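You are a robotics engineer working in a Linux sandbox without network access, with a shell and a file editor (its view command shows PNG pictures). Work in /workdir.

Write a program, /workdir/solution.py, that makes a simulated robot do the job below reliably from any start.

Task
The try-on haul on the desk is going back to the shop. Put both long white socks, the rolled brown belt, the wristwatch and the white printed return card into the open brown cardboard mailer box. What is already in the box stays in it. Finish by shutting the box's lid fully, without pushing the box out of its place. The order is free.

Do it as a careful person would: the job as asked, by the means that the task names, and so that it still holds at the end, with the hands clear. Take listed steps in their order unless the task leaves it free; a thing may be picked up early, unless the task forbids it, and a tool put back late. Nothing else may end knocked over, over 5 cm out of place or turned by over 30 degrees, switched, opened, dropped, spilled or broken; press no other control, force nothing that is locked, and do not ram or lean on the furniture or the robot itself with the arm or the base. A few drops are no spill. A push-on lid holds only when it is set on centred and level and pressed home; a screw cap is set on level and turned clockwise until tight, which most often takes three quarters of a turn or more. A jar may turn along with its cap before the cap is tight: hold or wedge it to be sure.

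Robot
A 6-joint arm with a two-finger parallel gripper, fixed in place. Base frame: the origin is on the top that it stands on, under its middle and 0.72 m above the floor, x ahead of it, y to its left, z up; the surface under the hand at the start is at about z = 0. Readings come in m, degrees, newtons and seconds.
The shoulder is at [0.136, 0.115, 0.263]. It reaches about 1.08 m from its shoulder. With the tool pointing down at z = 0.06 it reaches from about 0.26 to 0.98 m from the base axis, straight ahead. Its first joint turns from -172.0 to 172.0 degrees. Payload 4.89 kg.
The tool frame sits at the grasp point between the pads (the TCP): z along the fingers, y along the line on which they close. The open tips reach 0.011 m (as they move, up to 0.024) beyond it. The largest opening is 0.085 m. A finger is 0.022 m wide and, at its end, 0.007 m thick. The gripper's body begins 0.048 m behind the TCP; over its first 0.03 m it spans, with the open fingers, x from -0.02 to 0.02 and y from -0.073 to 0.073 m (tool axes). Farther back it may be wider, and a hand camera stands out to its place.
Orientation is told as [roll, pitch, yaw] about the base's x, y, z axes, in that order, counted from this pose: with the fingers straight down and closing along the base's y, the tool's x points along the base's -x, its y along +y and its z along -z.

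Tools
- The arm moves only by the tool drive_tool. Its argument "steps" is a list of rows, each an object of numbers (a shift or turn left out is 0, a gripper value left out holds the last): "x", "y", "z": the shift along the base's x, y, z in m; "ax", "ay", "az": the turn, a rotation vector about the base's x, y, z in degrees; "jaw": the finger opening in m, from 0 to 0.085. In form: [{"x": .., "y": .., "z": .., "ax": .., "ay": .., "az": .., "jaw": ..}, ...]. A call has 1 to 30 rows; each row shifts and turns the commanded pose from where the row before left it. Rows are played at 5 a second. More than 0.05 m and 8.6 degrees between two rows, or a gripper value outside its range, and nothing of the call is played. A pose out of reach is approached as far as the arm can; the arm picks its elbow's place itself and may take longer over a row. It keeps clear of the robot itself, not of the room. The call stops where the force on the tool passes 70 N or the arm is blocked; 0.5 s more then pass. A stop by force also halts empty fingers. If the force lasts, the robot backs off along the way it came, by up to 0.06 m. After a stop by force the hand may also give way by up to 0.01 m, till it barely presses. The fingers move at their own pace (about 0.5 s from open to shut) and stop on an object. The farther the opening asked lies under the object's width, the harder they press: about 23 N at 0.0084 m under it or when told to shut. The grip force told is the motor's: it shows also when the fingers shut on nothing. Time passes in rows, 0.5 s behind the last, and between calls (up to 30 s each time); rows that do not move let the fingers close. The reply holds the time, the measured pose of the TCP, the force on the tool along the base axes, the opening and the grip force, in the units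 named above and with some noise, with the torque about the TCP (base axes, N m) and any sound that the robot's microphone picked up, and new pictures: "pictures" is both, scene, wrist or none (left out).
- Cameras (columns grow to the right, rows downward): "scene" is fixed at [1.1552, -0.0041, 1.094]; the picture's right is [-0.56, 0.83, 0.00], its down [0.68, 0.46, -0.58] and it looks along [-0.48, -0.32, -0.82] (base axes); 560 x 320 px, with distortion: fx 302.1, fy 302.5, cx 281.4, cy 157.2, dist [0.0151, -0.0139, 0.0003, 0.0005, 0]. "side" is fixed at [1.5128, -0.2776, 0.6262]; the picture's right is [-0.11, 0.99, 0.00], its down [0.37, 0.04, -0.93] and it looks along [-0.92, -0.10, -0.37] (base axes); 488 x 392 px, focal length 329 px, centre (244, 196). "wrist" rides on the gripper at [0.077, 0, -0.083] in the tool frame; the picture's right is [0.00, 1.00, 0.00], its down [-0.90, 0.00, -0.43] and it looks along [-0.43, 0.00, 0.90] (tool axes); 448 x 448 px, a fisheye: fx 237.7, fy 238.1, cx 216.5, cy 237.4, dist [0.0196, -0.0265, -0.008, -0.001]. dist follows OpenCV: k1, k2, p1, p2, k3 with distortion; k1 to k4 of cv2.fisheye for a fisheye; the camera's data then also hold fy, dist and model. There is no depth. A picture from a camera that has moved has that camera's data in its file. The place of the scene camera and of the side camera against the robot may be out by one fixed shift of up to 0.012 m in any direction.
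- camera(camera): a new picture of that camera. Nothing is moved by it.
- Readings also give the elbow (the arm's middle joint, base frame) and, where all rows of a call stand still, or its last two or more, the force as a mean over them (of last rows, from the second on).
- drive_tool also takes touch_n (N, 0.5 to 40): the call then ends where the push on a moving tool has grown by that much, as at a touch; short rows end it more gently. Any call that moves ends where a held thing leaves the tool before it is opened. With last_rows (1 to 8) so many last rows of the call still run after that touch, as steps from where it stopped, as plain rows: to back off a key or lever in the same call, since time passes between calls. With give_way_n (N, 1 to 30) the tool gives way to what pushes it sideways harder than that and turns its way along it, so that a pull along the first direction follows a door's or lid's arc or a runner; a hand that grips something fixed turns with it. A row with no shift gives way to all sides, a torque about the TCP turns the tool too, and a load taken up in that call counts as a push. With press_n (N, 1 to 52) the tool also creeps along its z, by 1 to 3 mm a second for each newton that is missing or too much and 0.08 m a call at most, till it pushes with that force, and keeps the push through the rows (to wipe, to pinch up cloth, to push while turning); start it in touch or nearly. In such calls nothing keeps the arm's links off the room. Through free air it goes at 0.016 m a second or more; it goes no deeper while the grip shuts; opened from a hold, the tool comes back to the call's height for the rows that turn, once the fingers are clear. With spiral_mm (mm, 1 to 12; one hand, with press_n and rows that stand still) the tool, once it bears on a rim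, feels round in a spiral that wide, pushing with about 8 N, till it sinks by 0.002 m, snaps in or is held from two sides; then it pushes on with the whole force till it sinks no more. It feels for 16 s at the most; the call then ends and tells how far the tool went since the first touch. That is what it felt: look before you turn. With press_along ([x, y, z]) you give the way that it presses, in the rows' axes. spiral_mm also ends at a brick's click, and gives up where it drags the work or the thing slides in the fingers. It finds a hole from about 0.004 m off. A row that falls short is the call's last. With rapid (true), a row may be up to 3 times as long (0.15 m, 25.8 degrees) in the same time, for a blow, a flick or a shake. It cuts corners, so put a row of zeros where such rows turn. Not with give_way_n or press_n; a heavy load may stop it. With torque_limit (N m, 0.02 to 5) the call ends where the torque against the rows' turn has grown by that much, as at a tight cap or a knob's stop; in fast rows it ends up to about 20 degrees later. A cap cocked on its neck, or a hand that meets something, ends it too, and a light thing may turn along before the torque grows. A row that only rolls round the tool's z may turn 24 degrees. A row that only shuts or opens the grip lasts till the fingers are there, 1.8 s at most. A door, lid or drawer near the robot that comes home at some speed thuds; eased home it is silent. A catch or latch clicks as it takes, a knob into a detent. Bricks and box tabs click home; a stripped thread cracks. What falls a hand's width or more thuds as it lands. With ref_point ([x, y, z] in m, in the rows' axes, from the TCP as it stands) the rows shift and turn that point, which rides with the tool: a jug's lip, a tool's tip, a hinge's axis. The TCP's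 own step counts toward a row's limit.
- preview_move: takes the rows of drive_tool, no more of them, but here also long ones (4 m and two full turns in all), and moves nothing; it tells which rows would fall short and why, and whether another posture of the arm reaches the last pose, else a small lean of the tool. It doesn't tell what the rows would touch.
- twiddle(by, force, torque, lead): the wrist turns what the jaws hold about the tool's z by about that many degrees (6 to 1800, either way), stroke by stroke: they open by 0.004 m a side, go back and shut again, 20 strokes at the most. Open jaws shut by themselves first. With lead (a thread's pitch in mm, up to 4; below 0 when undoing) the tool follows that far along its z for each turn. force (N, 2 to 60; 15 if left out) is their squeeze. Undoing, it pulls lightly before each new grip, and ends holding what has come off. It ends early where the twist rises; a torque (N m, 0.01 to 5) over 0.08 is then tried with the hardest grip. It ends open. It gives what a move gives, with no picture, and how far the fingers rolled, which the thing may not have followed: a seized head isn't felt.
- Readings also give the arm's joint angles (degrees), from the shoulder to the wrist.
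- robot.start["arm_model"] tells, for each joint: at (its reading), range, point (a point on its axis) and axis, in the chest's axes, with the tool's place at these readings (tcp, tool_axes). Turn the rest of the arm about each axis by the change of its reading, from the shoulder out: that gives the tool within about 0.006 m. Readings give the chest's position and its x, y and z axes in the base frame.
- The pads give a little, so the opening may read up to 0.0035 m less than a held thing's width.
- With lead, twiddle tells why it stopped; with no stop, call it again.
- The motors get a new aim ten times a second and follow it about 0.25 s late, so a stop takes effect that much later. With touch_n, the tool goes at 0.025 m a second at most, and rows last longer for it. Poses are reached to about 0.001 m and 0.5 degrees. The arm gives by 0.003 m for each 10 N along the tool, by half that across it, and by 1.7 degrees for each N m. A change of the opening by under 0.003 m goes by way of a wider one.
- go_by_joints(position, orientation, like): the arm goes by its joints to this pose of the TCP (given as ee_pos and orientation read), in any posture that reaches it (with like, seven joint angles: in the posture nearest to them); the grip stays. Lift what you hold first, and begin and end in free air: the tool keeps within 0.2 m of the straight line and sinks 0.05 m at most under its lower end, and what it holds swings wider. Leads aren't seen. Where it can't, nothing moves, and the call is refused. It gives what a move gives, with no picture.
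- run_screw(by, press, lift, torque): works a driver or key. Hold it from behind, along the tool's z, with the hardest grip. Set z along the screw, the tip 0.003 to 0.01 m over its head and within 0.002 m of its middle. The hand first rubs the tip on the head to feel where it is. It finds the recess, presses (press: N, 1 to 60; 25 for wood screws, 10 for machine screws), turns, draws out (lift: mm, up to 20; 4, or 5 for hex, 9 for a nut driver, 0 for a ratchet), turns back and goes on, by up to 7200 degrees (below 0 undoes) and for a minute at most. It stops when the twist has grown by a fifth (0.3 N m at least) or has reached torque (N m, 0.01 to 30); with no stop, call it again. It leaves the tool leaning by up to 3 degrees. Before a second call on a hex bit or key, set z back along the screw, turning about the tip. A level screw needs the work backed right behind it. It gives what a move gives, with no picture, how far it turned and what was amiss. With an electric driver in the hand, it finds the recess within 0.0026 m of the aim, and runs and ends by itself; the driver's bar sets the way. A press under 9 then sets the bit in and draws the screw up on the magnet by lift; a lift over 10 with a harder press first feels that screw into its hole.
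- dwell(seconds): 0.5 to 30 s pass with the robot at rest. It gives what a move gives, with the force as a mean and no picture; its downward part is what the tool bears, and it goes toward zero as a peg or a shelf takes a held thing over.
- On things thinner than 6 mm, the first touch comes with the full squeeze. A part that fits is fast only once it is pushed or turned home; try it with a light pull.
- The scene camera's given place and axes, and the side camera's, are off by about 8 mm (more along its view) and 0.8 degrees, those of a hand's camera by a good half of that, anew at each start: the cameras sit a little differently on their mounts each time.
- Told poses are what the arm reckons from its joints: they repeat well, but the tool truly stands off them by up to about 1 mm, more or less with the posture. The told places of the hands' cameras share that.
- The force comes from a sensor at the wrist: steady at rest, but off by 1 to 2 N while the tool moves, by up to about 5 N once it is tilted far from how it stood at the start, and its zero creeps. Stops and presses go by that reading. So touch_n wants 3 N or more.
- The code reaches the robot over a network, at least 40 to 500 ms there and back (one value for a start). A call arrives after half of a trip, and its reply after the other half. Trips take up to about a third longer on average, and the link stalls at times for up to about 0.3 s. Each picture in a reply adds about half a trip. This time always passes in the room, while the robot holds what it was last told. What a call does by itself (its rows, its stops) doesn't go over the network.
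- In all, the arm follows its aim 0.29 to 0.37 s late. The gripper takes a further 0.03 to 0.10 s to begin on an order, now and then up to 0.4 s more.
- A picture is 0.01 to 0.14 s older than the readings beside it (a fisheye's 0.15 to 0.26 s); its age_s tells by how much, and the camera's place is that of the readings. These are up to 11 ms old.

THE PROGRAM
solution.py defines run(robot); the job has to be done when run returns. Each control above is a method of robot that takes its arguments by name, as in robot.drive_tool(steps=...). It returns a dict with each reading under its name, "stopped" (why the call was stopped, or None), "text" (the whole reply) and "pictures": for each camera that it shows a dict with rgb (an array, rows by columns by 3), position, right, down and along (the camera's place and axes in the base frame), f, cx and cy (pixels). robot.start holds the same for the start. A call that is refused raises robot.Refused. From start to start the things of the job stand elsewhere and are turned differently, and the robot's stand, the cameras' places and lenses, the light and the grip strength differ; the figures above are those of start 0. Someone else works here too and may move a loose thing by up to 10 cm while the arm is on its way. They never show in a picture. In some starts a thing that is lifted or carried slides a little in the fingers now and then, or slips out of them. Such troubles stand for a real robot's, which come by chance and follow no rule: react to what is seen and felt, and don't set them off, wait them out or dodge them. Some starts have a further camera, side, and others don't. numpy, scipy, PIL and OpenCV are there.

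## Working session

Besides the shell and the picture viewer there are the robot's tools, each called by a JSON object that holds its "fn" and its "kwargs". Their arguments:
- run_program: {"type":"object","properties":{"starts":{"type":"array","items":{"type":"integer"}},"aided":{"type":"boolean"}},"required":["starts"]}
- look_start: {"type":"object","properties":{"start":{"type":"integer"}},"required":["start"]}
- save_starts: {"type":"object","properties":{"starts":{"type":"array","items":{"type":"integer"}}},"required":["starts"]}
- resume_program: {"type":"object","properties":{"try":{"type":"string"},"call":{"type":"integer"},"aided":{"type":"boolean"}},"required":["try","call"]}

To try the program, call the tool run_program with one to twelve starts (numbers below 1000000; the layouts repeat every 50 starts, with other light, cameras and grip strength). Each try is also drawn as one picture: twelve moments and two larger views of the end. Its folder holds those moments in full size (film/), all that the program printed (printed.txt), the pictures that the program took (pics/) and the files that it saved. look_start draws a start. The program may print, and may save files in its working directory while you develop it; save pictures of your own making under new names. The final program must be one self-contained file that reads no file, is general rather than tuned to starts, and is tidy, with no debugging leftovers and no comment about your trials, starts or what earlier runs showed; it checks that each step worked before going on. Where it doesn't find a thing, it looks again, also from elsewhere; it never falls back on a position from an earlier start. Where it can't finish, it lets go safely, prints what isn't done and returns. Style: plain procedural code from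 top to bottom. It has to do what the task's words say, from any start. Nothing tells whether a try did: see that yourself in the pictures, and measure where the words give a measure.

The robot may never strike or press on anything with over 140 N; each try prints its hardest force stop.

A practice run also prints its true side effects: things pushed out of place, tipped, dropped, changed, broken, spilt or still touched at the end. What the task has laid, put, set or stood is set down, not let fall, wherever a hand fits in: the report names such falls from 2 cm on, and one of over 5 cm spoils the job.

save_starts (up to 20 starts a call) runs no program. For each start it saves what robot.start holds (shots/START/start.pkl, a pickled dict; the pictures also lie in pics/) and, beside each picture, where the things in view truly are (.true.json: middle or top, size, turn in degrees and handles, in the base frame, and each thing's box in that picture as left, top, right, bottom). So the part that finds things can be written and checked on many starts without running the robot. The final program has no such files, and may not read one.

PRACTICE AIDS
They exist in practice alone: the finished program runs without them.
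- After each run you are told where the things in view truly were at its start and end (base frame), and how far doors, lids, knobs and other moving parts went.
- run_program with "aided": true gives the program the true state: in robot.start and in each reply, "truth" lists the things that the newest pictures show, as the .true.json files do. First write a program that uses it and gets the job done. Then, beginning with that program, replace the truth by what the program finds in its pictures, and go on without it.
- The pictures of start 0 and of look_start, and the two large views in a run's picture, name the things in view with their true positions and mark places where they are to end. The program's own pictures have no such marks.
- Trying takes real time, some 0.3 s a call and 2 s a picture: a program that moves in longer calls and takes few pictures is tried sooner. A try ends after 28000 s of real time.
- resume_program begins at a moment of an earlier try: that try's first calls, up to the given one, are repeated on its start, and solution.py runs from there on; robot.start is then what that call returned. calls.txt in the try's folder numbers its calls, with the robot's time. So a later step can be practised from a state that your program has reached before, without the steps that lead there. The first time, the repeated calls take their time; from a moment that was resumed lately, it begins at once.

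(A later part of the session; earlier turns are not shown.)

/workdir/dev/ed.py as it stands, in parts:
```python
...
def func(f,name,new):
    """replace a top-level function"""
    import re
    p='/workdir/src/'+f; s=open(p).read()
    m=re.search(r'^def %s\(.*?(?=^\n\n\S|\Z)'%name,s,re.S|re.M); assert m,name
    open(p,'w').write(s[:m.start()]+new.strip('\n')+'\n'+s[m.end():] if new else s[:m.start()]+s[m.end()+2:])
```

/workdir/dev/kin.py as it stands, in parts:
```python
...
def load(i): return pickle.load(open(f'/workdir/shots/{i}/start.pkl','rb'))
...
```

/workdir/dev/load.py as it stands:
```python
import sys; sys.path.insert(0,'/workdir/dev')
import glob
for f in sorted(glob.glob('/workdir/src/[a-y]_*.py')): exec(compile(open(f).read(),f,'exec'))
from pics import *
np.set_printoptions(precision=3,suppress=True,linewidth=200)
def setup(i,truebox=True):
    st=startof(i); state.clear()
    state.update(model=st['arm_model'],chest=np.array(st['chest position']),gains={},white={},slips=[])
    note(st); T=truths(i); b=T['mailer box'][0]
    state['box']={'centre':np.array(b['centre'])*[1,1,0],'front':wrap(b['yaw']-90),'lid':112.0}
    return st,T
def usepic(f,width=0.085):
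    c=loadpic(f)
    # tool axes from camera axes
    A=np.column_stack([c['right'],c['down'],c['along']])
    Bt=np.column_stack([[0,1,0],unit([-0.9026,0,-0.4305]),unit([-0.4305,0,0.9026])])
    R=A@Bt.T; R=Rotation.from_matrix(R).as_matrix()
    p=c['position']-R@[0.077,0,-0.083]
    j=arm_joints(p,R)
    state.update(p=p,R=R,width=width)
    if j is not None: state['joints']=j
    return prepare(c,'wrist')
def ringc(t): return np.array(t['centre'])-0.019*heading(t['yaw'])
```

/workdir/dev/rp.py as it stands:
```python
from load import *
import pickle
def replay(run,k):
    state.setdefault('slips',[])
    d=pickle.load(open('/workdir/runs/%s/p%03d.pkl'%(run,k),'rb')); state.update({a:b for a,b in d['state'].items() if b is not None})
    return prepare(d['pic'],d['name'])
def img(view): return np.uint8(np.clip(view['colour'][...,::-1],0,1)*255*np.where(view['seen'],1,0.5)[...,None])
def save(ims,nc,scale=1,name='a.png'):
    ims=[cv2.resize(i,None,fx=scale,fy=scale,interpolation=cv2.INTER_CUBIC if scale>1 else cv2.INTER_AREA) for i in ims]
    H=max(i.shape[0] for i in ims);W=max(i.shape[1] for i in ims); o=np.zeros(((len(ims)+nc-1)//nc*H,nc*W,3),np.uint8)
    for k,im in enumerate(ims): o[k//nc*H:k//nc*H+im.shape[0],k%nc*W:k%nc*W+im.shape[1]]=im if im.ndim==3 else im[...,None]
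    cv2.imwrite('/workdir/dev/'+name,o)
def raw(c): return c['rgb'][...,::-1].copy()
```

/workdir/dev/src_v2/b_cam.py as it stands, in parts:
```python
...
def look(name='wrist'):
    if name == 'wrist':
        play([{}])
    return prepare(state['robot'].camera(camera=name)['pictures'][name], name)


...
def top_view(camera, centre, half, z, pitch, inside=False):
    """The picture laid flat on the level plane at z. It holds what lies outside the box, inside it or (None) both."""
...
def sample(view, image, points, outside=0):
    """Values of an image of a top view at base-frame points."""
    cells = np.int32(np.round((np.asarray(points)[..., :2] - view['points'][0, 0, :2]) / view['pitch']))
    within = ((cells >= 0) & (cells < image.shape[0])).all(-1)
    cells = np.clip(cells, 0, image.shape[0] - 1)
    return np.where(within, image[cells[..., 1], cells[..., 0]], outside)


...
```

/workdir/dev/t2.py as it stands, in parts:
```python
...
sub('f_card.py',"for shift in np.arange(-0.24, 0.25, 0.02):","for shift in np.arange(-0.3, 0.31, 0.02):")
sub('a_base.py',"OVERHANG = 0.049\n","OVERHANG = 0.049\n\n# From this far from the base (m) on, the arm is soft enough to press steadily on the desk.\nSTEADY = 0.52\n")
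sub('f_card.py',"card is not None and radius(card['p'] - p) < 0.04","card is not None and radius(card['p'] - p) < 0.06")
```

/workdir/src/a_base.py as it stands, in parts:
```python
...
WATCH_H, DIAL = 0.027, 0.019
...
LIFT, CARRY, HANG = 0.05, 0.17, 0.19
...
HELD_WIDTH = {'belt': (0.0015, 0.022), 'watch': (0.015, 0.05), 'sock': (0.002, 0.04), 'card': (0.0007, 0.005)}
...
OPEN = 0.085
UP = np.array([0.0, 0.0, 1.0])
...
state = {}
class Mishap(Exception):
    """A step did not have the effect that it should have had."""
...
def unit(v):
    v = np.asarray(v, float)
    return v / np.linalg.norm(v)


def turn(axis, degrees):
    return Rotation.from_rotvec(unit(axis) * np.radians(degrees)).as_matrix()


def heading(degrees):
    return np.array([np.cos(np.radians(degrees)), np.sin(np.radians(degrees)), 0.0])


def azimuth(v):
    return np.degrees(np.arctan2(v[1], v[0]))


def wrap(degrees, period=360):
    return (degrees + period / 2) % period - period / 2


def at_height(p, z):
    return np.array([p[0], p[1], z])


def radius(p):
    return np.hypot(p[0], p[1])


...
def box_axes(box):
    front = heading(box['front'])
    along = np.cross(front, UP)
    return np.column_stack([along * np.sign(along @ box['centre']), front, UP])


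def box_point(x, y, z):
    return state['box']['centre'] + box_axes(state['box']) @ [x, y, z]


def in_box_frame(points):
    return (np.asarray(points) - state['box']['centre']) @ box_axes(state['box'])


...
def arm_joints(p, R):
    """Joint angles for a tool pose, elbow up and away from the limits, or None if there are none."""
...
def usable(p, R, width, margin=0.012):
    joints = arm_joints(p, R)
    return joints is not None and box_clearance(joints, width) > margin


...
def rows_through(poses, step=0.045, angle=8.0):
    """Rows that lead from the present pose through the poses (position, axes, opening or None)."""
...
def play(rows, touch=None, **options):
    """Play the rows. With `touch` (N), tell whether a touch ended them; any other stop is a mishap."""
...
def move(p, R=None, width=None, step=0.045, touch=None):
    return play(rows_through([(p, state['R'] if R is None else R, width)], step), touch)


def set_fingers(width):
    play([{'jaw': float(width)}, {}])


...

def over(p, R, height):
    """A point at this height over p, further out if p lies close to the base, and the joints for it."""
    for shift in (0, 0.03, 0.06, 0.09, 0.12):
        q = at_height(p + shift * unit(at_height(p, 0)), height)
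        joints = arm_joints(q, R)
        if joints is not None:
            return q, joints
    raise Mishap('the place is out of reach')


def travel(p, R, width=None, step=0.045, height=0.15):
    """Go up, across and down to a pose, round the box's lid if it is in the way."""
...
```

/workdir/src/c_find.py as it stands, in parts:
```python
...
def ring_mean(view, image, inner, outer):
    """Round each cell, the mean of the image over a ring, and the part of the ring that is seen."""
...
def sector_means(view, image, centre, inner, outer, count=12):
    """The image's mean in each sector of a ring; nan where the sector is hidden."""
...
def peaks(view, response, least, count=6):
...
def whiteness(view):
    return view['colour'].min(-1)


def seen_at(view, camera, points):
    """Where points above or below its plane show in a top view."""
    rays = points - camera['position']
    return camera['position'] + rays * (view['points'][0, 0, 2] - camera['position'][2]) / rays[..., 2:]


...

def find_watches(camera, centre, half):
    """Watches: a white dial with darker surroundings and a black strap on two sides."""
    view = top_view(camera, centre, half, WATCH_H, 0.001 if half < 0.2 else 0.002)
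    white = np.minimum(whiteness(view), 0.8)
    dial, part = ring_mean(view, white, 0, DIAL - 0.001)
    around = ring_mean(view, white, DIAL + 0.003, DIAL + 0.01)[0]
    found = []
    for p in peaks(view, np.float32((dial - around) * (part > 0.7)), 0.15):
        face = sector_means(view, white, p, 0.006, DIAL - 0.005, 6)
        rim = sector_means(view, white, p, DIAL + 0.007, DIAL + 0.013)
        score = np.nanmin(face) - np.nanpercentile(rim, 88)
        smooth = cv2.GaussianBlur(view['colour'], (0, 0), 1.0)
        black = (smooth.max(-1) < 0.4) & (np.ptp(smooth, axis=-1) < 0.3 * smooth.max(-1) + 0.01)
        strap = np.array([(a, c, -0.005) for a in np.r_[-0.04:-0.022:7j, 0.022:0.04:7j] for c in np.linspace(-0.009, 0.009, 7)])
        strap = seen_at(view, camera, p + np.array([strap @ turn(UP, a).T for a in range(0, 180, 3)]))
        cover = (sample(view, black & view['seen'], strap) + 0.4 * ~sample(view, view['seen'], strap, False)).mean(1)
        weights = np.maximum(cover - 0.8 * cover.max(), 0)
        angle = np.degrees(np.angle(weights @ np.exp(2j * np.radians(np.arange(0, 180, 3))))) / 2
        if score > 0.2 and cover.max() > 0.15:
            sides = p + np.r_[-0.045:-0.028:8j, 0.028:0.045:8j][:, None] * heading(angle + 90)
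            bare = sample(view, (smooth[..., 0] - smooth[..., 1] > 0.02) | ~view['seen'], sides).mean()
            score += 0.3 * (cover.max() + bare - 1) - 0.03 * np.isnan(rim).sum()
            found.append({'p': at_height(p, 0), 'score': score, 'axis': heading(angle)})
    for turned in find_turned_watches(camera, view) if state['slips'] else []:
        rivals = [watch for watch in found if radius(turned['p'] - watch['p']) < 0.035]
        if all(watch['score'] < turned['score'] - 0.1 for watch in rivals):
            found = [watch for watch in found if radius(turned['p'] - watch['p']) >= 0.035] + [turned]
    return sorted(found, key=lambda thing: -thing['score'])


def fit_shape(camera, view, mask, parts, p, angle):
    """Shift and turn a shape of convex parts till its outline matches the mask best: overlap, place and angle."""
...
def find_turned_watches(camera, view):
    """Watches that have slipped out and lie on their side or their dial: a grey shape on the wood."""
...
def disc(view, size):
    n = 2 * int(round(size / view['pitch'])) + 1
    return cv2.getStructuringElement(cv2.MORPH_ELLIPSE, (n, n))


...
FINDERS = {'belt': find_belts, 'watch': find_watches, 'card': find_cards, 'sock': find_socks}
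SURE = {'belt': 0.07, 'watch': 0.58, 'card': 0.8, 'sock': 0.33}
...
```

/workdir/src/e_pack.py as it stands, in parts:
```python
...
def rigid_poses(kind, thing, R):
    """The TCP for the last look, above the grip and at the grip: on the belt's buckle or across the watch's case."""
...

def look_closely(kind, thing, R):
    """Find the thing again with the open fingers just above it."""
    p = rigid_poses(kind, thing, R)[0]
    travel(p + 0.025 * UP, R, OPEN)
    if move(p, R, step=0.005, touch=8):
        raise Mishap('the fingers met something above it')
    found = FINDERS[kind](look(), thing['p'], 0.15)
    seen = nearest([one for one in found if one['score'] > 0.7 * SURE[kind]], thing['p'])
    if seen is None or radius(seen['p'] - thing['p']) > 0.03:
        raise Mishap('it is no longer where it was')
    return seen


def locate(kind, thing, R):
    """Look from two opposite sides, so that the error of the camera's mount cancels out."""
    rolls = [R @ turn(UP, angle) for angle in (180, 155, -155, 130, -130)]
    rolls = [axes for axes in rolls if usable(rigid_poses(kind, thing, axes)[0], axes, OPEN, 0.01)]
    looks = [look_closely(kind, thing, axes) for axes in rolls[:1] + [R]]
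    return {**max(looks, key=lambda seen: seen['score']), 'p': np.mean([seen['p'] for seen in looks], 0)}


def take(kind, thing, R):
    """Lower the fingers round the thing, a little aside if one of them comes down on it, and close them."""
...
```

View /workdir/dev/a.png

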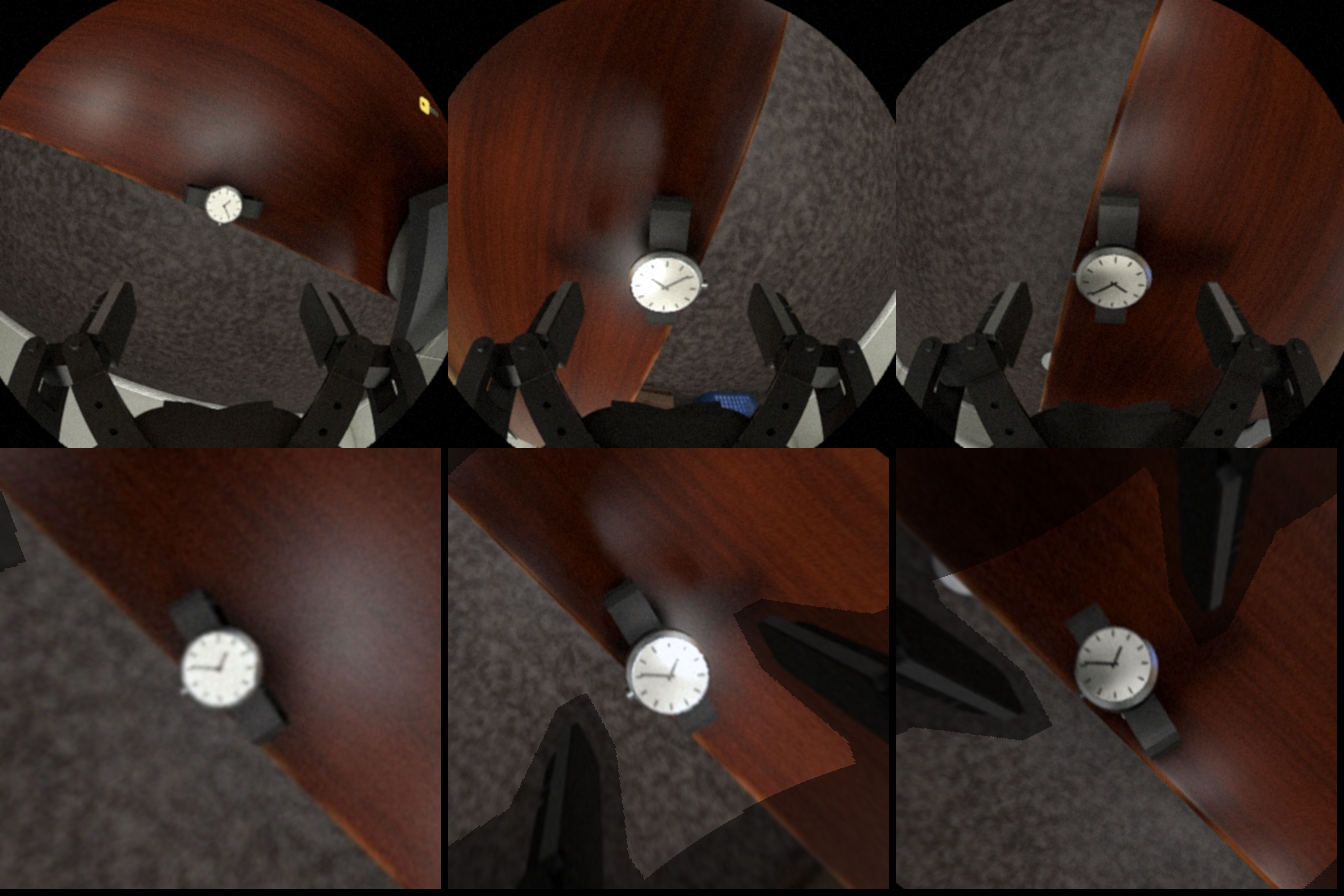

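```bash
cd /workdir/dev; cat > t.py <<'E'
from rp import *
np.set_printoptions(precision=2,suppress=True,linewidth=200)
ims=[]
for k in (15,16,17):
    c=replay('021_start30',k)
    view=top_view(c,box_point(-0.424,0.488,0),0.15,WATCH_H,0.001)
    white = np.minimum(whiteness(view), 0.8)
    dial, part = ring_mean(view, white, 0, DIAL - 0.001)
    around = ring_mean(view, white, DIAL + 0.003, DIAL + 0.01)[0]
    print(k,(np.float32((dial - around) * (part > 0.7))).max())
    for p in peaks(view, np.float32((dial - around) * (part > 0.7)), 0.1):
        print(in_box_frame(p),sector_means(view, white, p, 0.006, DIAL - 0.005, 6),sector_means(view, white, p, DIAL + 0.007, DIAL + 0.013))
    smooth = cv2.GaussianBlur(view['colour'], (0, 0), 1.0)
    black = (smooth.max(-1) < 0.4) & (np.ptp(smooth, axis=-1) < 0.3 * smooth.max(-1) + 0.01)
    ims+=[img(view),np.uint8(black*255)]
save(ims,6,1)
E
python3 t.py; ls ../runs | wc -l; ls ../runs/*/p001.pkl | wc -l; ls ../shots
```

```text
15 0.62386405
[-0.42  0.49  0.03] [0.8  0.8  0.8  0.79 0.8  0.79] [0.09 0.13 0.22 0.27 0.24 0.23 0.25 0.11 0.2  0.08 0.1  0.12]
16 0.55229115
[-0.42  0.49  0.03] [0.8  0.8  0.78 0.73 0.8  0.8 ] [0.23 0.2  0.21 0.2  0.2  0.22 0.21 0.07 0.21 0.23 0.32 0.26]
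17 0.45177674
[-0.43  0.49  0.03] [0.63 0.65 0.44 0.35 0.53 0.55] [0.01 0.02 0.15 0.06 0.17 0.16 0.05 0.04 0.11 0.01 0.01 0.02]
[-0.5   0.52  0.03] [0.12 0.19  nan 0.17 0.34 0.11] [0.02 0.1   nan  nan  nan  nan  nan  nan  nan  nan 0.01 0.01]
56
40
0
1
10
11
12
13
14
15
16
17
18
19
2
20
21
22
23
24
25
26
27
28
29
3
30
31
32
33
34
35
36
37
38
39
4
5
6
7
8
9
```

View /workdir/dev/a.png

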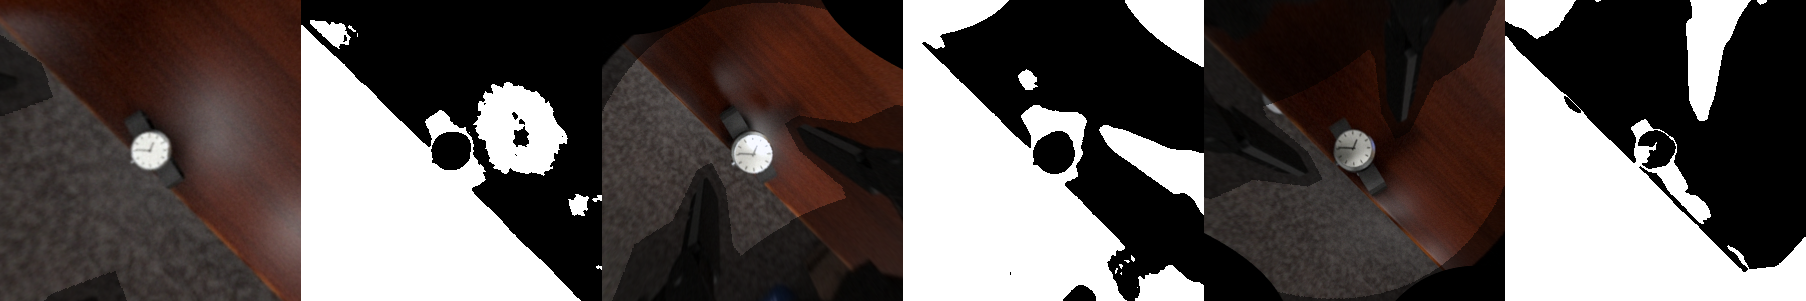

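```bash
cd /workdir; cp -r src dev/src_v3; grep -n "out of reach" runs/021_start2[16]/printed.txt | head; grep -n "take\|carry_to_wall\|let_go\|look_closely" runs/021_start26/log.txt | cut -c1-170 | head -50; grep -n "look_closely\|let_go\|belt" runs/021_start21/log.txt | cut -c1-170 | head -30
```

```text
runs/021_start21/printed.txt:1:the belt: the place is out of reach
runs/021_start21/printed.txt:2:the belt: the place is out of reach
runs/021_start21/printed.txt:3:the belt: the place is out of reach
runs/021_start21/printed.txt:4:the belt: the place is out of reach
runs/021_start21/printed.txt:5:the belt: the place is out of reach
runs/021_start21/printed.txt:6:the belt: the place is out of reach
runs/021_start21/printed.txt:7:the belt: the place is out of reach
runs/021_start21/printed.txt:8:the belt: the place is out of reach
runs/021_start21/printed.txt:10:the belt: the place is out of reach
runs/021_start21/printed.txt:11:the belt: the place is out of reach
57:#42 108.6 [0.04  0.3   0.087] tilt 8 F [0.3, 0.3, 0.8] w 0.0853 ['travel:286', 'look_closely:1028'] 
58:#43 110.7 [0.039 0.301 0.063] tilt 8 F [0.6, -0.4, 1.0] w 0.0853 ['look_closely:1029', 'locate:1042'] 
59:#44 112.1 [0.039 0.301 0.063] tilt 8 F [0.8, -0.3, 0.4] w 0.0853 ['look:391', 'look_closely:1031'] 
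62:#46 119.7 [0.04  0.301 0.087] tilt 8 F [0.7, 0.6, 1.4] w 0.0853 ['travel:286', 'look_closely:1028'] 
63:#47 121.8 [0.04  0.3   0.062] tilt 8 F [1.6, -0.1, 1.1] w 0.0853 ['look_closely:1029', 'locate:1042'] 
64:#48 123.2 [0.04  0.3   0.062] tilt 8 F [1.2, -0.2, 0.8] w 0.0853 ['look:391', 'look_closely:1031'] 
67:#50 125.7 [0.112 0.311 0.074] tilt 8 F [1.0, -1.0, 1.0] w 0.036 ['take:1051', 'pack_rigid:1080'] 
68:#51 128.6 [0.117 0.316 0.03 ] tilt 8 F [0.4, 0.1, 1.0] w 0.036 ['take:1052', 'pack_rigid:1080'] 
69:#52 131.7 [0.117 0.316 0.029] tilt 8 F [-0.2, -0.6, 1.2] w 0.0032 ['close_fingers:928', 'take:1053'] 
70:#53 133.4 [0.118 0.316 0.08 ] tilt 8 F [0.7, -0.2, -1.4] w 0.0032 ['carry_to_wall:1066', 'pack_rigid:1081'] 
71:#54 135.2 [0.117 0.316 0.08 ] tilt 8 F [0.3, -0.4, 0.1] w 0.028 ['set_fingers:238', 'let_go:1412'] 
72:#55 137.1 [0.117 0.316 0.17 ] tilt 8 F [0.7, -0.4, 0.9] w 0.028 ['let_go:1413', 'pack:1453'] 
77:#59 148.1 [0.042 0.31  0.088] tilt 8 F [0.5, 0.3, 0.5] w 0.0853 ['travel:286', 'look_closely:1028'] 
78:#60 150.4 [0.042 0.31  0.062] tilt 8 F [0.3, -0.3, 1.1] w 0.0853 ['look_closely:1029', 'locate:1042'] 
79:#61 151.7 [0.042 0.31  0.062] tilt 8 F [0.0, -0.7, 0.8] w 0.0853 ['look:391', 'look_closely:1031'] 
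82:#63 159.3 [0.042 0.31  0.087] tilt 8 F [0.7, 0.0, 0.5] w 0.0853 ['travel:286', 'look_closely:1028'] 
83:#64 161.4 [0.042 0.311 0.063] tilt 8 F [0.2, -0.5, 1.6] w 0.0853 ['look_closely:1029', 'locate:1042'] 
84:#65 162.7 [0.042 0.311 0.062] tilt 8 F [0.1, -0.2, 1.4] w 0.0853 ['look:391', 'look_closely:1031'] 
87:#67 165.4 [0.113 0.318 0.074] tilt 8 F [1.1, -0.4, 0.3] w 0.0364 ['take:1051', 'pack_rigid:1080'] 
88:#68 168.5 [0.12  0.322 0.029] tilt 8 F [0.7, -0.8, 0.5] w 0.0364 ['take:1052', 'pack_rigid:1080'] 
89:#69 171.2 [0.12  0.322 0.029] tilt 8 F [0.3, -1.0, 1.0] w 0.0032 ['close_fingers:928', 'take:1053'] 
90:#70 173.2 [0.12  0.322 0.079] tilt 8 F [0.5, 0.1, -1.1] w 0.0032 ['carry_to_wall:1066', 'pack_rigid:1081'] 
91:#71 175.0 [0.12  0.322 0.079] tilt 8 F [0.9, -0.4, 0.7] w 0.028 ['set_fingers:238', 'let_go:1412'] 
92:#72 177.0 [0.12  0.322 0.17 ] tilt 8 F [0.8, 0.1, 0.7] w 0.028 ['let_go:1413', 'pack:1453'] 
97:#76 188.3 [0.048 0.317 0.089] tilt 16 F [0.5, -0.2, 0.8] w 0.0853 ['travel:286', 'look_closely:1028'] 
98:#77 190.6 [0.047 0.315 0.063] tilt 16 F [0.9, 0.0, 0.8] w 0.0853 ['look_closely:1029', 'locate:1042'] 
99:#78 191.9 [0.047 0.315 0.063] tilt 16 F [1.1, -0.3, 1.0] w 0.0853 ['look:391', 'look_closely:1031'] 
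102:#80 199.5 [0.047 0.315 0.089] tilt 16 F [0.8, -0.1, 1.8] w 0.0853 ['travel:286', 'look_closely:1028'] 
103:#81 201.8 [0.047 0.316 0.063] tilt 16 F [1.0, 0.0, 1.2] w 0.0853 ['look_closely:1029', 'locate:1042'] 
104:#82 203.1 [0.047 0.316 0.063] tilt 16 F [1.1, 0.0, 0.9] w 0.0853 ['look:391', 'look_closely:1031'] 
107:#84 205.7 [0.119 0.313 0.076] tilt 16 F [0.2, -1.0, 1.1] w 0.036 ['take:1051', 'pack_rigid:1080'] 
108:#85 208.8 [0.13  0.319 0.03 ] tilt 16 F [0.9, -0.2, 1.2] w 0.036 ['take:1052', 'pack_rigid:1080'] 
109:#86 212.1 [0.13  0.319 0.03 ] tilt 16 F [1.5, -0.6, 1.2] w 0.0041 ['close_fingers:928', 'take:1053'] 
110:#87 214.2 [0.13  0.278 0.08 ] tilt 16 F [1.1, -0.1, -0.4] w 0.0041 ['carry_to_wall:1066', 'pack_rigid:1081'] 
126:#99 247.8 [-0.438  0.363  0.075] tilt 0 F [0.1, 0.3, 0.5] w 0.0853 ['travel:286', 'look_closely:1028'] 
127:#100 250.2 [-0.437  0.364  0.049] tilt 0 F [0.2, 0.7, 0.7] w 0.0853 ['look_closely:1029', 'locate:1042'] 
128:#101 251.5 [-0.437  0.364  0.049] tilt 0 F [0.0, 1.1, 0.7] w 0.0853 ['look:391', 'look_closely:1031'] 
131:#103 259.4 [-0.437  0.364  0.075] tilt 0 F [0.0, -0.4, 0.9] w 0.0853 ['travel:286', 'look_closely:1028'] 
132:#104 261.7 [-0.437  0.363  0.05 ] tilt 0 F [0.3, 0.5, 0.2] w 0.0853 ['look_closely:1029', 'locate:1042'] 
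133:#105 263.0 [-0.437  0.363  0.05 ] tilt 0 F [0.4, 0.4, 0.4] w 0.0853 ['look:391', 'look_closely:1031'] 
136:#107 271.1 [-0.437  0.368  0.15 ] tilt 0 F [0.8, 0.8, 0.5] w 0.0853 ['travel:286', 'look_closely:1028'] 
137:#108 272.7 [-0.437  0.368  0.074] tilt 1 F [0.4, 0.3, 0.8] w 0.0853 ['travel:286', 'look_closely:1028'] 
138:#109 274.8 [-0.436  0.37   0.049] tilt 0 F [0.5, 0.4, 0.8] w 0.0853 ['look_closely:1029', 'locate:1042'] 
139:#110 276.1 [-0.436  0.37   0.049] tilt 0 F [1.0, 0.2, 0.7] w 0.0853 ['look:391', 'look_closely:1031'] 
142:#112 283.8 [-0.436  0.37   0.075] tilt 0 F [0.2, 0.3, 0.6] w 0.0853 ['travel:286', 'look_closely:1028'] 
143:#113 286.2 [-0.436  0.37   0.05 ] tilt 0 F [-0.1, 0.2, 0.9] w 0.0853 ['look_closely:1029', 'locate:1042'] 
144:#114 287.4 [-0.436  0.37   0.05 ] tilt 0 F [-0.1, 0.1, 0.9] w 0.0853 ['look:391', 'look_closely:1031'] 
147:#116 289.5 [-0.436  0.369  0.054] tilt 0 F [0.5, 0.4, -0.4] w 0.0724 ['take:1051', 'pack_rigid:1080'] 
148:#117 291.8 [-0.437  0.369  0.025] tilt 0 F [0.7, 1.0, 0.7] w 0.0724 ['take:1052', 'pack_rigid:1080'] 
149:#118 294.4 [-0.437  0.369  0.025] tilt 0 F [0.8, 0.2, 0.4] w 0.0424 ['close_fingers:928', 'take:1053'] 
52:    belt [(array([0.026, 0.297]), 0.049, 147), (array([-0.244, -0.337]), 0.015, -167)]
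53:    belt [(array([0.023, 0.324]), 0.062, 147), (array([-0.239, -0.306]), 0.034, -37)]
57:    belt [(array([0.04 , 0.315]), 0.151, 157)]
58:#42 92.9 [0.023 0.324 0.181] tilt 0 F [0.8, -0.3, -0.3] w 0.0851 ['set_fingers:238', 'let_go:1412'] 
59:#43 93.9 [0.023 0.324 0.181] tilt 0 F [0.6, -0.5, -0.4] w 0.0851 ['let_go:1413', 'pack:1444'] 
63:    belt [(array([0.039, 0.315]), 0.143, 157)]
64:#47 99.6 [0.023 0.324 0.18 ] tilt 0 F [1.3, -0.5, -0.1] w 0.0851 ['set_fingers:238', 'let_go:1412'] 
65:#48 100.6 [0.023 0.324 0.18 ] tilt 0 F [1.2, -0.3, 0.3] w 0.0851 ['let_go:1413', 'pack:1444'] 
69:    belt [(array([0.04 , 0.315]), 0.136, 157)]
70:#52 106.2 [0.023 0.324 0.18 ] tilt 0 F [0.9, -0.6, -0.4] w 0.0851 ['set_fingers:238', 'let_go:1412'] 
71:#53 107.2 [0.023 0.324 0.18 ] tilt 0 F [1.0, -0.1, -0.2] w 0.0851 ['let_go:1413', 'pack:1444'] 
75:    belt [(array([0.039, 0.315]), 0.138, 157)]
76:#57 113.0 [0.023 0.324 0.18 ] tilt 0 F [1.1, -0.2, -0.2] w 0.0851 ['set_fingers:238', 'let_go:1412'] 
77:#58 114.0 [0.023 0.324 0.18 ] tilt 0 F [1.2, -0.3, -0.1] w 0.0851 ['let_go:1413', 'pack:1444'] 
81:    belt [(array([0.04 , 0.315]), 0.135, 157)]
82:#62 119.9 [0.023 0.324 0.18 ] tilt 0 F [0.0, -0.4, -0.3] w 0.0851 ['set_fingers:238', 'let_go:1412'] 
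83:#63 120.9 [0.023 0.324 0.18 ] tilt 0 F [0.5, -0.4, 0.0] w 0.0851 ['let_go:1413', 'pack:1444'] 
87:    belt [(array([0.04 , 0.315]), 0.14, 157)]
88:#67 126.8 [0.023 0.324 0.18 ] tilt 0 F [0.6, -0.1, -0.9] w 0.0851 ['set_fingers:238', 'let_go:1412'] 
89:#68 127.8 [0.023 0.324 0.18 ] tilt 0 F [0.4, -0.3, -0.8] w 0.0851 ['let_go:1413', 'pack:1444'] 
93:    belt [(array([0.039, 0.315]), 0.136, 157)]
94:#72 134.2 [0.023 0.324 0.179] tilt 0 F [0.6, 0.4, -0.3] w 0.0851 ['set_fingers:238', 'let_go:1412'] 
95:#73 135.2 [0.023 0.324 0.179] tilt 0 F [0.6, 0.0, 0.1] w 0.0851 ['let_go:1413', 'pack:1444'] 
99:    belt [(array([0.04 , 0.315]), 0.135, 157)]
100:#77 141.1 [0.023 0.324 0.18 ] tilt 0 F [-0.1, 0.2, -0.3] w 0.0851 ['set_fingers:238', 'let_go:1412'] 
101:#78 142.2 [0.023 0.324 0.18 ] tilt 0 F [0.0, 0.5, -0.1] w 0.0851 ['let_go:1413', 'pack:1444'] 
107:#82 152.3 [-0.295  0.407  0.075] tilt 0 F [0.2, 0.2, 0.3] w 0.0851 ['travel:286', 'look_closely:1028'] 
108:#83 154.3 [-0.294  0.407  0.05 ] tilt 0 F [0.9, -0.5, -0.2] w 0.0851 ['look_closely:1029', 'locate:1042'] 
109:#84 155.3 [-0.294  0.407  0.05 ] tilt 0 F [0.4, 0.0, -0.6] w 0.0851 ['look:391', 'look_closely:1031'] 
112:#86 156.9 [-0.294  0.407  0.05 ] tilt 0 F [0.5, -0.3, -0.7] w 0.0851 ['set_fingers:238', 'let_go:1412'] 
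```

```bash
cd /workdir/dev; cat > e1.py <<'E'
from ed import *
func('a_base.py','over','''
def over(p, R, height):
    """A point at this height over p, or as little nearer to the middle of the arm's reach as need be; and its joints."""
    for shift in (0, 0.03, 0.06, 0.09, 0.12):
        q = at_height(p + shift * np.sign(0.6 - radius(p)) * unit(at_height(p, 0)), height)
        joints = arm_joints(q, R)
        if joints is not None:
            return q, joints
    raise Mishap('the place is out of reach')
''')
func('z_run.py','let_go','''
def put_back(way_back):
    """Take a held thing back to where it lay; if that fails, set it down on what is under it."""
    try:
        travel(*way_back[0], step=0.03, height=max(state['p'][2], CARRY))
        play(rows_through(way_back[1:], 0.01))
    except Mishap as mishap:
        print('while putting it back: %s' % mishap)
        move(at_height(state['p'], 0.025), step=0.005, touch=4)


def let_go():
    """Put back whatever the hand still holds, open it and lift it."""
    way_back, state['way back'] = state['way back'], None
    try:
        if way_back and state['width'] > HELD_WIDTH['card'][0]:
            put_back(way_back)
        set_fingers(min(state['width'] + 0.025, OPEN))
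        move(at_height(state['p'], max(state['p'][2], CARRY)), step=0.03)
    except Mishap as mishap:
        print('while letting go: %s' % mishap)
''')
func('e_pack.py','look_closely','''
def look_closely(kind, thing, R):
    """Find the thing again with the open fingers just above it, or else from a little higher."""
    p = rigid_poses(kind, thing, R)[0]
    travel(p + 0.025 * UP, R, OPEN)
    for height in (0, 0.04, 0.08):
        if move(p + height * UP, R, step=0.005, touch=8):
            raise Mishap('the fingers met something above it')
        for seen in FINDERS[kind](look(), thing['p'], 0.15):
            off = radius(seen['p'] - thing['p'])
            if off < 0.1 and seen['score'] > SURE[kind] or off < 0.03 and seen['score'] > 0.5 * SURE[kind]:
                if off > 0.03:
                    raise Mishap('it is no longer where it was')
                return seen
    raise Mishap('it is no longer where it was')
''')
func('e_pack.py','locate','''
def locate(kind, thing, R):
    """Look from two opposite sides, so that the error of the camera's mount cancels out; the looks vote on its direction."""
    rolls = [R @ turn(UP, angle) for angle in (180, 155, -155, 130, -130)]
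    rolls = [axes for axes in rolls if usable(rigid_poses(kind, thing, axes)[0], axes, OPEN, 0.01)]
    looks = [look_closely(kind, thing, axes) for axes in rolls[:1] + [R]]
    best = max(looks, key=lambda seen: seen['score'] + 3 * sum(abs(seen['axis'] @ one['axis']) for one in looks + [thing]))
    return {**best, 'p': np.mean([seen['p'] for seen in looks], 0)}
''')
func('c_find.py','find_watches','''
def find_watches(camera, centre, half):
    """Watches: a white dial with darker surroundings and a narrow black strap on two sides."""
    view = top_view(camera, centre, half, WATCH_H, 0.001 if half < 0.2 else 0.002)
    white = np.minimum(whiteness(view), 0.8)
    dial, part = ring_mean(view, white, 0, DIAL - 0.001)
    around = ring_mean(view, white, DIAL + 0.003, DIAL + 0.01)[0]
    smooth = cv2.GaussianBlur(view['colour'], (0, 0), 1.0)
    black = np.uint8((smooth.max(-1) < 0.4) & (np.ptp(smooth, axis=-1) < 0.3 * smooth.max(-1) + 0.01))
    black = np.where(view['seen'], black - 0.5 * cv2.morphologyEx(black, cv2.MORPH_OPEN, disc(view, 0.022)), 0.4)
    strap = np.array([(a, c, -0.005) for a in np.r_[-0.04:-0.022:7j, 0.022:0.04:7j] for c in np.linspace(-0.009, 0.009, 7)])
    straps = np.array([strap @ turn(UP, a).T for a in range(0, 180, 3)])
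    found = []
    for p in peaks(view, np.float32((dial - around) * (part > 0.7)), 0.15):
        face = sector_means(view, white, p, 0.006, DIAL - 0.005, 6)
        rim = sector_means(view, white, p, DIAL + 0.007, DIAL + 0.013)
        score = np.nanmin(face) - np.nanpercentile(rim, 88)
        cover = sample(view, black, seen_at(view, camera, p + straps)).mean(1)
        weights = np.maximum(cover - 0.85 * cover.max(), 0)
        angle = np.degrees(np.angle(weights @ np.exp(2j * np.radians(np.arange(0, 180, 3))))) / 2
        if score > 0.15 and cover.max() > 0.15:
            sides = p + np.r_[-0.045:-0.028:8j, 0.028:0.045:8j][:, None] * heading(angle + 90)
            bare = sample(view, (smooth[..., 0] - smooth[..., 1] > 0.02) | ~view['seen'], sides).mean()
            score += 0.3 * (cover.max() + bare - 1) - 0.03 * np.isnan(rim).sum()
            found.append({'p': at_height(p, 0), 'score': score, 'axis': heading(angle)})
    for turned in find_turned_watches(camera, view) if state['slips'] else []:
        rivals = [watch for watch in found if radius(turned['p'] - watch['p']) < 0.035]
        if all(watch['score'] < turned['score'] - 0.1 for watch in rivals):
            found = [watch for watch in found if radius(turned['p'] - watch['p']) >= 0.035] + [turned]
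    return sorted(found, key=lambda thing: -thing['score'])
''')
E
python3 e1.py; cat load.py; cat > t.py <<'E'
from rp import *
import glob,re,sys
# all logged close watch looks
from multiprocessing import Pool
def one(run):
    L=open('/workdir/runs/%s/log.txt'%run).read().split('\n'); out=[]
    for i,l in enumerate(L[:-1]):
        m=re.match(r'  pic (\d+) wrist',l)
        if m and L[i+1].startswith('    watch'):
            k=int(m[1]); c=replay(run,k); z=state['p'][2]
            if z>0.2 or len(out)>7: continue
            aim=state['p']-state['R'][:,2]*z/state['R'][2,2]
            r=find_watches(c,aim,0.15)
            old=re.findall(r'\), (-?[\d.]+), (-?\d+)\)',L[i+1])
            out.append('%d@%.2f[%s|%s]'%(k,z,' '.join('%.2f/%d'%(float(a),int(b)%180) for a,b in old[:1]),' '.join('%.2f/%d'%(t['score'],azimuth(t['axis']@box_axes(state['box']))%180) for t in r[:2])))
    return run+' '+' '.join(out)
runs=sorted(f.split('/')[-2] for f in glob.glob('/workdir/runs/*/p001.pkl'))
with Pool(4) as p:
    for s in p.map(one,runs):
        if '[' in s: print(s)
E
nproc; time python3 t.py 2>&1 | grep -v Warn
```

```text
import sys; sys.path.insert(0,'/workdir/dev')
import glob
for f in sorted(glob.glob('/workdir/src/[a-y]_*.py')): exec(compile(open(f).read(),f,'exec'))
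from pics import *
np.set_printoptions(precision=3,suppress=True,linewidth=200)
def setup(i,truebox=True):
    st=startof(i); state.clear()
    state.update(model=st['arm_model'],chest=np.array(st['chest position']),gains={},white={},slips=[])
    note(st); T=truths(i); b=T['mailer box'][0]
    state['box']={'centre':np.array(b['centre'])*[1,1,0],'front':wrap(b['yaw']-90),'lid':112.0}
    return st,T
def usepic(f,width=0.085):
    c=loadpic(f)
    # tool axes from camera axes
    A=np.column_stack([c['right'],c['down'],c['along']])
    Bt=np.column_stack([[0,1,0],unit([-0.9026,0,-0.4305]),unit([-0.4305,0,0.9026])])
    R=A@Bt.T; R=Rotation.from_matrix(R).as_matrix()
    p=c['position']-R@[0.077,0,-0.083]
    j=arm_joints(p,R)
    state.update(p=p,R=R,width=width)
    if j is not None: state['joints']=j
    return prepare(c,'wrist')
def ringc(t): return np.array(t['centre'])-0.019*heading(t['yaw'])
2
009_start0 25@0.16[0.87/155|0.82/154] 26@0.06[0.88/163|0.85/162]
009_start2 22@0.16[0.85/5|0.84/4] 23@0.06[0.80/0|0.77/1]
012_start0 14@0.16[0.87/155|0.82/154] 15@0.05[0.87/163|0.84/163]
012_start2 20@0.16[0.84/6|0.82/3] 21@0.05[0.71/1|0.70/1] 22@0.16[0.84/179|0.79/179] 23@0.05[0.82/177|0.80/179]
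012_start5 21@0.13[0.52/172|0.17/172] 22@0.16[0.88/82|0.85/80] 23@0.05[0.66/82|0.60/82]
012_start7 16@0.15[0.32/87|] 19@0.13[0.51/34|]
015_start1 19@0.18[0.86/166|0.82/159] 20@0.05[0.66/171|0.66/170] 21@0.05[0.80/164|0.83/165]
015_start10 17@0.18[0.87/162|0.87/161] 18@0.05[0.44/164|0.45/164] 19@0.05[0.71/164|0.71/163]
015_start3 17@0.18[0.89/20|0.89/19] 18@0.05[0.82/14|0.83/13] 19@0.18[0.80/14|0.80/13] 20@0.05[0.66/15|0.66/14] 21@0.05[0.83/19|0.84/18]
015_start4 20@0.18[0.85/153|0.84/153] 21@0.05[0.83/154|0.82/155 0.34/148] 22@0.05[0.84/153|0.87/153]
015_start6 15@0.18[0.87/43|0.86/46] 16@0.05[0.84/47|0.83/46] 17@0.05[0.71/46|0.71/45]
015_start7 18@0.18[0.91/2|0.91/1] 19@0.06[0.69/4|0.70/3] 20@0.05[0.81/0|0.80/1]
015_start8 21@0.18[0.82/148|0.82/148] 22@0.05[0.88/144|0.82/143] 23@0.05[0.75/144|0.77/144]
015_start9 16@0.18[0.86/11|0.86/11] 17@0.05[0.81/15|0.81/14] 18@0.05[|0.43/14] 19@0.18[0.81/10|0.81/9] 20@0.05[0.49/14|0.49/14] 21@0.05[0.80/16|0.78/14]
016_start11 24@0.18[0.86/8|0.83/26] 25@0.05[0.74/23|0.75/23] 26@0.05[0.83/20|0.81/20] 27@0.05[0.78/23|0.75/23] 28@0.05[0.81/35|0.83/35] 29@0.05[0.77/25|0.77/25] 30@0.05[0.83/37|0.82/35] 32@0.18[0.88/24|0.88/24]
016_start12 25@0.18[0.87/36|0.83/36] 26@0.05[0.78/38|0.83/38] 27@0.05[0.68/37|0.68/37] 29@0.18[|] 30@0.18[|] 31@0.18[|] 51@0.18[|]
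016_start14 46@0.18[0.87/65|0.87/65] 47@0.05[0.69/62|0.68/62] 48@0.05[0.69/92|0.67/94] 50@0.18[|] 51@0.18[|]
016_start4 23@0.18[0.84/153|0.85/152] 24@0.05[0.83/154|0.82/154 0.23/24] 25@0.05[0.87/154|0.82/153] 27@0.18[|] 28@0.18[|] 29@0.18[|] 30@0.18[|] 53@0.18[|]
016_start8 25@0.18[0.81/149|0.80/150] 26@0.05[0.82/144|0.86/143] 27@0.05[0.73/143|0.77/143] 29@0.18[|] 30@0.18[|] 68@0.15[|]
018_start13 25@0.18[0.81/178|0.79/177] 26@0.06[0.72/4|0.74/3] 27@0.05[0.72/169|0.71/169] 29@0.18[|] 30@0.18[|] 33@0.18[0.62/33|] 34@0.05[0.95/32|] 35@0.05[0.69/32|]
018_start14 20@0.18[0.86/66|0.86/66] 21@0.05[0.69/61|0.68/62] 22@0.05[0.68/93|0.69/71]
018_start16 17@0.15[|] 18@0.18[0.88/2|0.87/1] 19@0.05[0.69/4|0.69/3] 20@0.05[0.82/5|0.82/6] 22@0.18[0.89/7|0.90/5] 23@0.05[0.67/6|0.68/6 0.31/33] 24@0.05[0.75/2|0.74/3]
018_start17 20@0.18[0.75/173|0.75/172] 21@0.05[0.69/175|0.70/175] 22@0.05[0.73/171|0.71/172] 24@0.18[0.95/173|] 25@0.05[0.84/0|] 26@0.05[0.80/177|]
018_start18 15@0.18[0.88/77|0.89/77] 16@0.05[0.69/77|0.70/77] 17@0.05[0.61/89|0.58/72] 19@0.18[0.87/75|0.87/75] 20@0.07[0.74/90|0.73/89] 21@0.07[0.78/75|0.77/75] 23@0.18[|] 24@0.18[|]
018_start19 19@0.18[0.84/16|0.84/16] 20@0.05[0.54/18|0.58/18] 21@0.05[0.58/16|0.59/16] 23@0.18[|] 24@0.18[0.54/77|] 25@0.18[0.49/75|] 27@0.18[0.80/79|0.81/78] 28@0.05[0.85/79|0.85/78]
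018_start4 22@0.18[0.85/154|0.84/153] 23@0.05[0.84/155|0.84/155 0.25/23] 24@0.05[0.82/154|0.81/153] 26@0.18[|] 27@0.18[|] 28@0.18[0.36/129|] 29@0.18[|] 32@0.18[0.72/156|0.45/136]
018_start8 20@0.18[0.78/146|0.78/146] 21@0.05[0.81/144|0.86/143] 22@0.05[0.78/144|0.78/145] 24@0.18[0.83/125|0.84/123] 25@0.05[0.69/122|0.69/122] 26@0.05[0.78/126|0.76/126 0.24/14]
021_start20 15@0.18[0.87/133|0.86/133] 16@0.05[0.75/137|0.74/136] 17@0.05[0.80/133|0.80/134 -0.20/41]
021_start21 19@0.18[0.80/52|0.80/51] 20@0.05[0.45/31|0.47/34] 21@0.18[0.80/41|0.77/49] 22@0.05[0.90/47|0.90/46] 23@0.05[0.74/52|0.76/50]
021_start22 15@0.18[0.85/145|0.86/146] 16@0.05[0.70/148|0.71/147 0.24/83] 17@0.05[0.90/147|0.89/147]
021_start23 15@0.18[0.75/136|0.67/105] 16@0.05[0.67/133|0.67/133] 17@0.05[0.82/133|0.84/134]
021_start24 15@0.18[0.83/134|0.83/134] 16@0.06[0.88/136|0.86/136] 17@0.05[0.75/136|0.76/136]
021_start25 16@0.18[0.84/102|0.84/103] 17@0.05[0.82/103|0.81/102] 18@0.05[0.79/99|0.78/102]
021_start26 21@0.18[0.88/105|0.82/101] 22@0.05[0.57/91|0.57/90] 23@0.05[0.80/88|0.80/88] 24@0.05[0.64/91|0.65/91] 25@0.05[0.65/94|0.65/93]
021_start27 17@0.18[0.85/130|0.87/129] 18@0.05[0.85/128|0.85/128] 19@0.05[0.72/136|0.71/135]
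021_start28 15@0.18[0.82/153|0.82/153] 16@0.05[0.81/152|0.82/152] 17@0.05[0.76/153|0.76/153]
021_start29 19@0.18[0.81/29|0.80/33] 20@0.05[0.72/42|0.74/43] 21@0.05[|0.40/44] 22@0.18[0.83/40|0.84/41] 23@0.05[0.73/45|0.75/44] 24@0.05[0.69/49|0.67/47]
021_start30 15@0.18[0.71/17|0.73/12] 16@0.05[0.72/65|0.71/34] 17@0.05[|0.28/13] 18@0.18[0.75/18|0.70/12] 19@0.05[0.73/71|0.63/39] 20@0.05[0.35/14|0.33/14] 21@0.18[0.71/18|0.70/12] 22@0.05[0.72/67|0.63/45]
021_start31 15@0.18[0.74/147|0.74/147] 16@0.05[0.75/153|0.78/152] 17@0.05[0.82/152|0.83/152]
real	0m8.459s
user	0m15.022s
sys	0m0.943s
```

```bash
cd /workdir/dev; cat > t2.py <<'E'
from rp import *
import glob,re,sys,pickle
def one(run):
    L=open('/workdir/runs/%s/log.txt'%run).read().split('\n'); out=[]
    for i,l in enumerate(L[:-1]):
        if 'close_fingers' in l and out and 'w 0.04' in l or 'close_fingers' in l and out and 'w 0.03' in l: break
        m=re.match(r'  pic (\d+) wrist',l)
        if m and L[i+1].startswith('    watch'):
            k=int(m[1]); c=replay(run,k); z=state['p'][2]
            if z>0.2 or len(out)>5: continue
            aim=state['p']-state['R'][:,2]*z/state['R'][2,2]
            r=find_watches(c,aim,0.15)
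            if not r or r[0]['score']<0.25: continue
            p=at_height(r[0]['p'],WATCH_H)
            v=top_view(c,p,0.08,WATCH_H,0.001)
            out.append(dict(run=run,k=k,z=z,p=p,view=v,cam={'position':c['position']},a=azimuth(r[0]['axis'])%180))
    return out
runs=sorted(f.split('/')[-2] for f in glob.glob('/workdir/runs/*/p001.pkl'))
D=sum(map(one,runs),[])
pickle.dump(D,open('watchset.pkl','wb')); print(len(D))
E
python3 t2.py 2>&1 | grep -v Warn; cat > t.py <<'E'
from rp import *
import pickle
D=pickle.load(open('watchset.pkl','rb'))
def est(view,camera,p,mode):
    smooth = cv2.GaussianBlur(view['colour'], (0, 0), 1.0)
    black = (smooth.max(-1) < 0.4) & (np.ptp(smooth, axis=-1) < 0.3 * smooth.max(-1) + 0.01)
    angles=np.arange(0,360,3)
    grid=np.array([[(a,c,-0.005) for a in np.linspace(0.023,0.037,8)] for c in (-0.015,-0.007,0,0.007,0.015)])
    pts=seen_at(view,camera,p+np.array([grid@turn(UP,a).T for a in angles]))
    shade=np.stack([sample(view,ch,pts) for ch in cv2.split(np.log(smooth+0.04))],-1)
    seen=sample(view,view['seen'],pts,False)
    bl=np.where(seen,sample(view,black,pts),0.4)[:,1:4].mean((1,2))
    step=np.minimum(np.linalg.norm(shade[:,[0,4]]-shade[:,[1,3]],axis=-1),mode[0])/mode[0]
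    step=np.where(seen[:,[0,4]],step,0.5).mean((1,2))
    cover=bl*(mode[1]+step)/(mode[1]+1)
    cover=(cover[:60]+cover[60:])/2
    weights = np.maximum(cover - 0.8 * cover.max(), 0)
    return np.degrees(np.angle(weights @ np.exp(2j * np.radians(np.arange(0, 180, 3))))) / 2 %180, cover.max()
import collections
modes=[(0.5,0),(0.5,0.3),(0.8,0),(0.8,0.3),(1.2,0)]
for d in D: d['e']=[est(d['view'],d['cam'],d['p'],m)[0] for m in modes]+[d['a']]
G=collections.defaultdict(list)
for d in D: G[(d['run'],)+tuple(np.round(d['p'][:2]/1.0,0))].append(d)
err=[]
for g in G.values():
    for d in g:
        al=np.concatenate([o['e'] for o in g if radius(o['p']-d['p'])<0.012]); t=al[np.argmin(np.abs(wrap(al[:,None]-al,180)).sum(1))]
        e=wrap(np.array(d['e'])-t,180); err.append(e); d['t']=t
        if np.abs(e).max()>7: print(d['run'],d['k'],'%.2f'%d['z'],np.round(e))
err=np.abs(err); print(err.mean(0),err.max(0))
E
python3 t.py
```

```text
129
009_start0 25 0.16 [ 0.  0.  0.  0.  0. -9.]
012_start0 14 0.16 [ 0.  1.  0.  0.  0. -9.]
012_start5 22 0.16 [-1. -0.  0.  0.  1. 19.]
012_start5 23 0.05 [ 0.  0. -1. -1. -1. 21.]
016_start11 28 0.05 [-0.  0. -0.  0.  2.  9.]
016_start14 48 0.05 [-2. -2. -2. -1. -1. 33.]
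018_start13 27 0.05 [ -3.  -3.  -3.  -3.  -3. -13.]
018_start14 22 0.05 [-1. -1. -1. -1. -0. 10.]
021_start21 22 0.05 [10. 10. 10. 10. 10.  9.]
021_start23 15 0.18 [ -0.   1.   0.   0.   0. -28.]
021_start26 21 0.18 [-0. -0. -0. -0. -0. 11.]
021_start29 19 0.18 [ -0.  -1.  -0.  -0.   0. -11.]
021_start30 16 0.05 [ 3.  9.  2.  2.  3. 20.]
021_start30 19 0.05 [ 2.  7.  3.  2.  4. 25.]
[0.821 0.855 0.807 0.773 0.879 3.061] [10.306 10.178 10.22  10.32   9.869 33.247]
```

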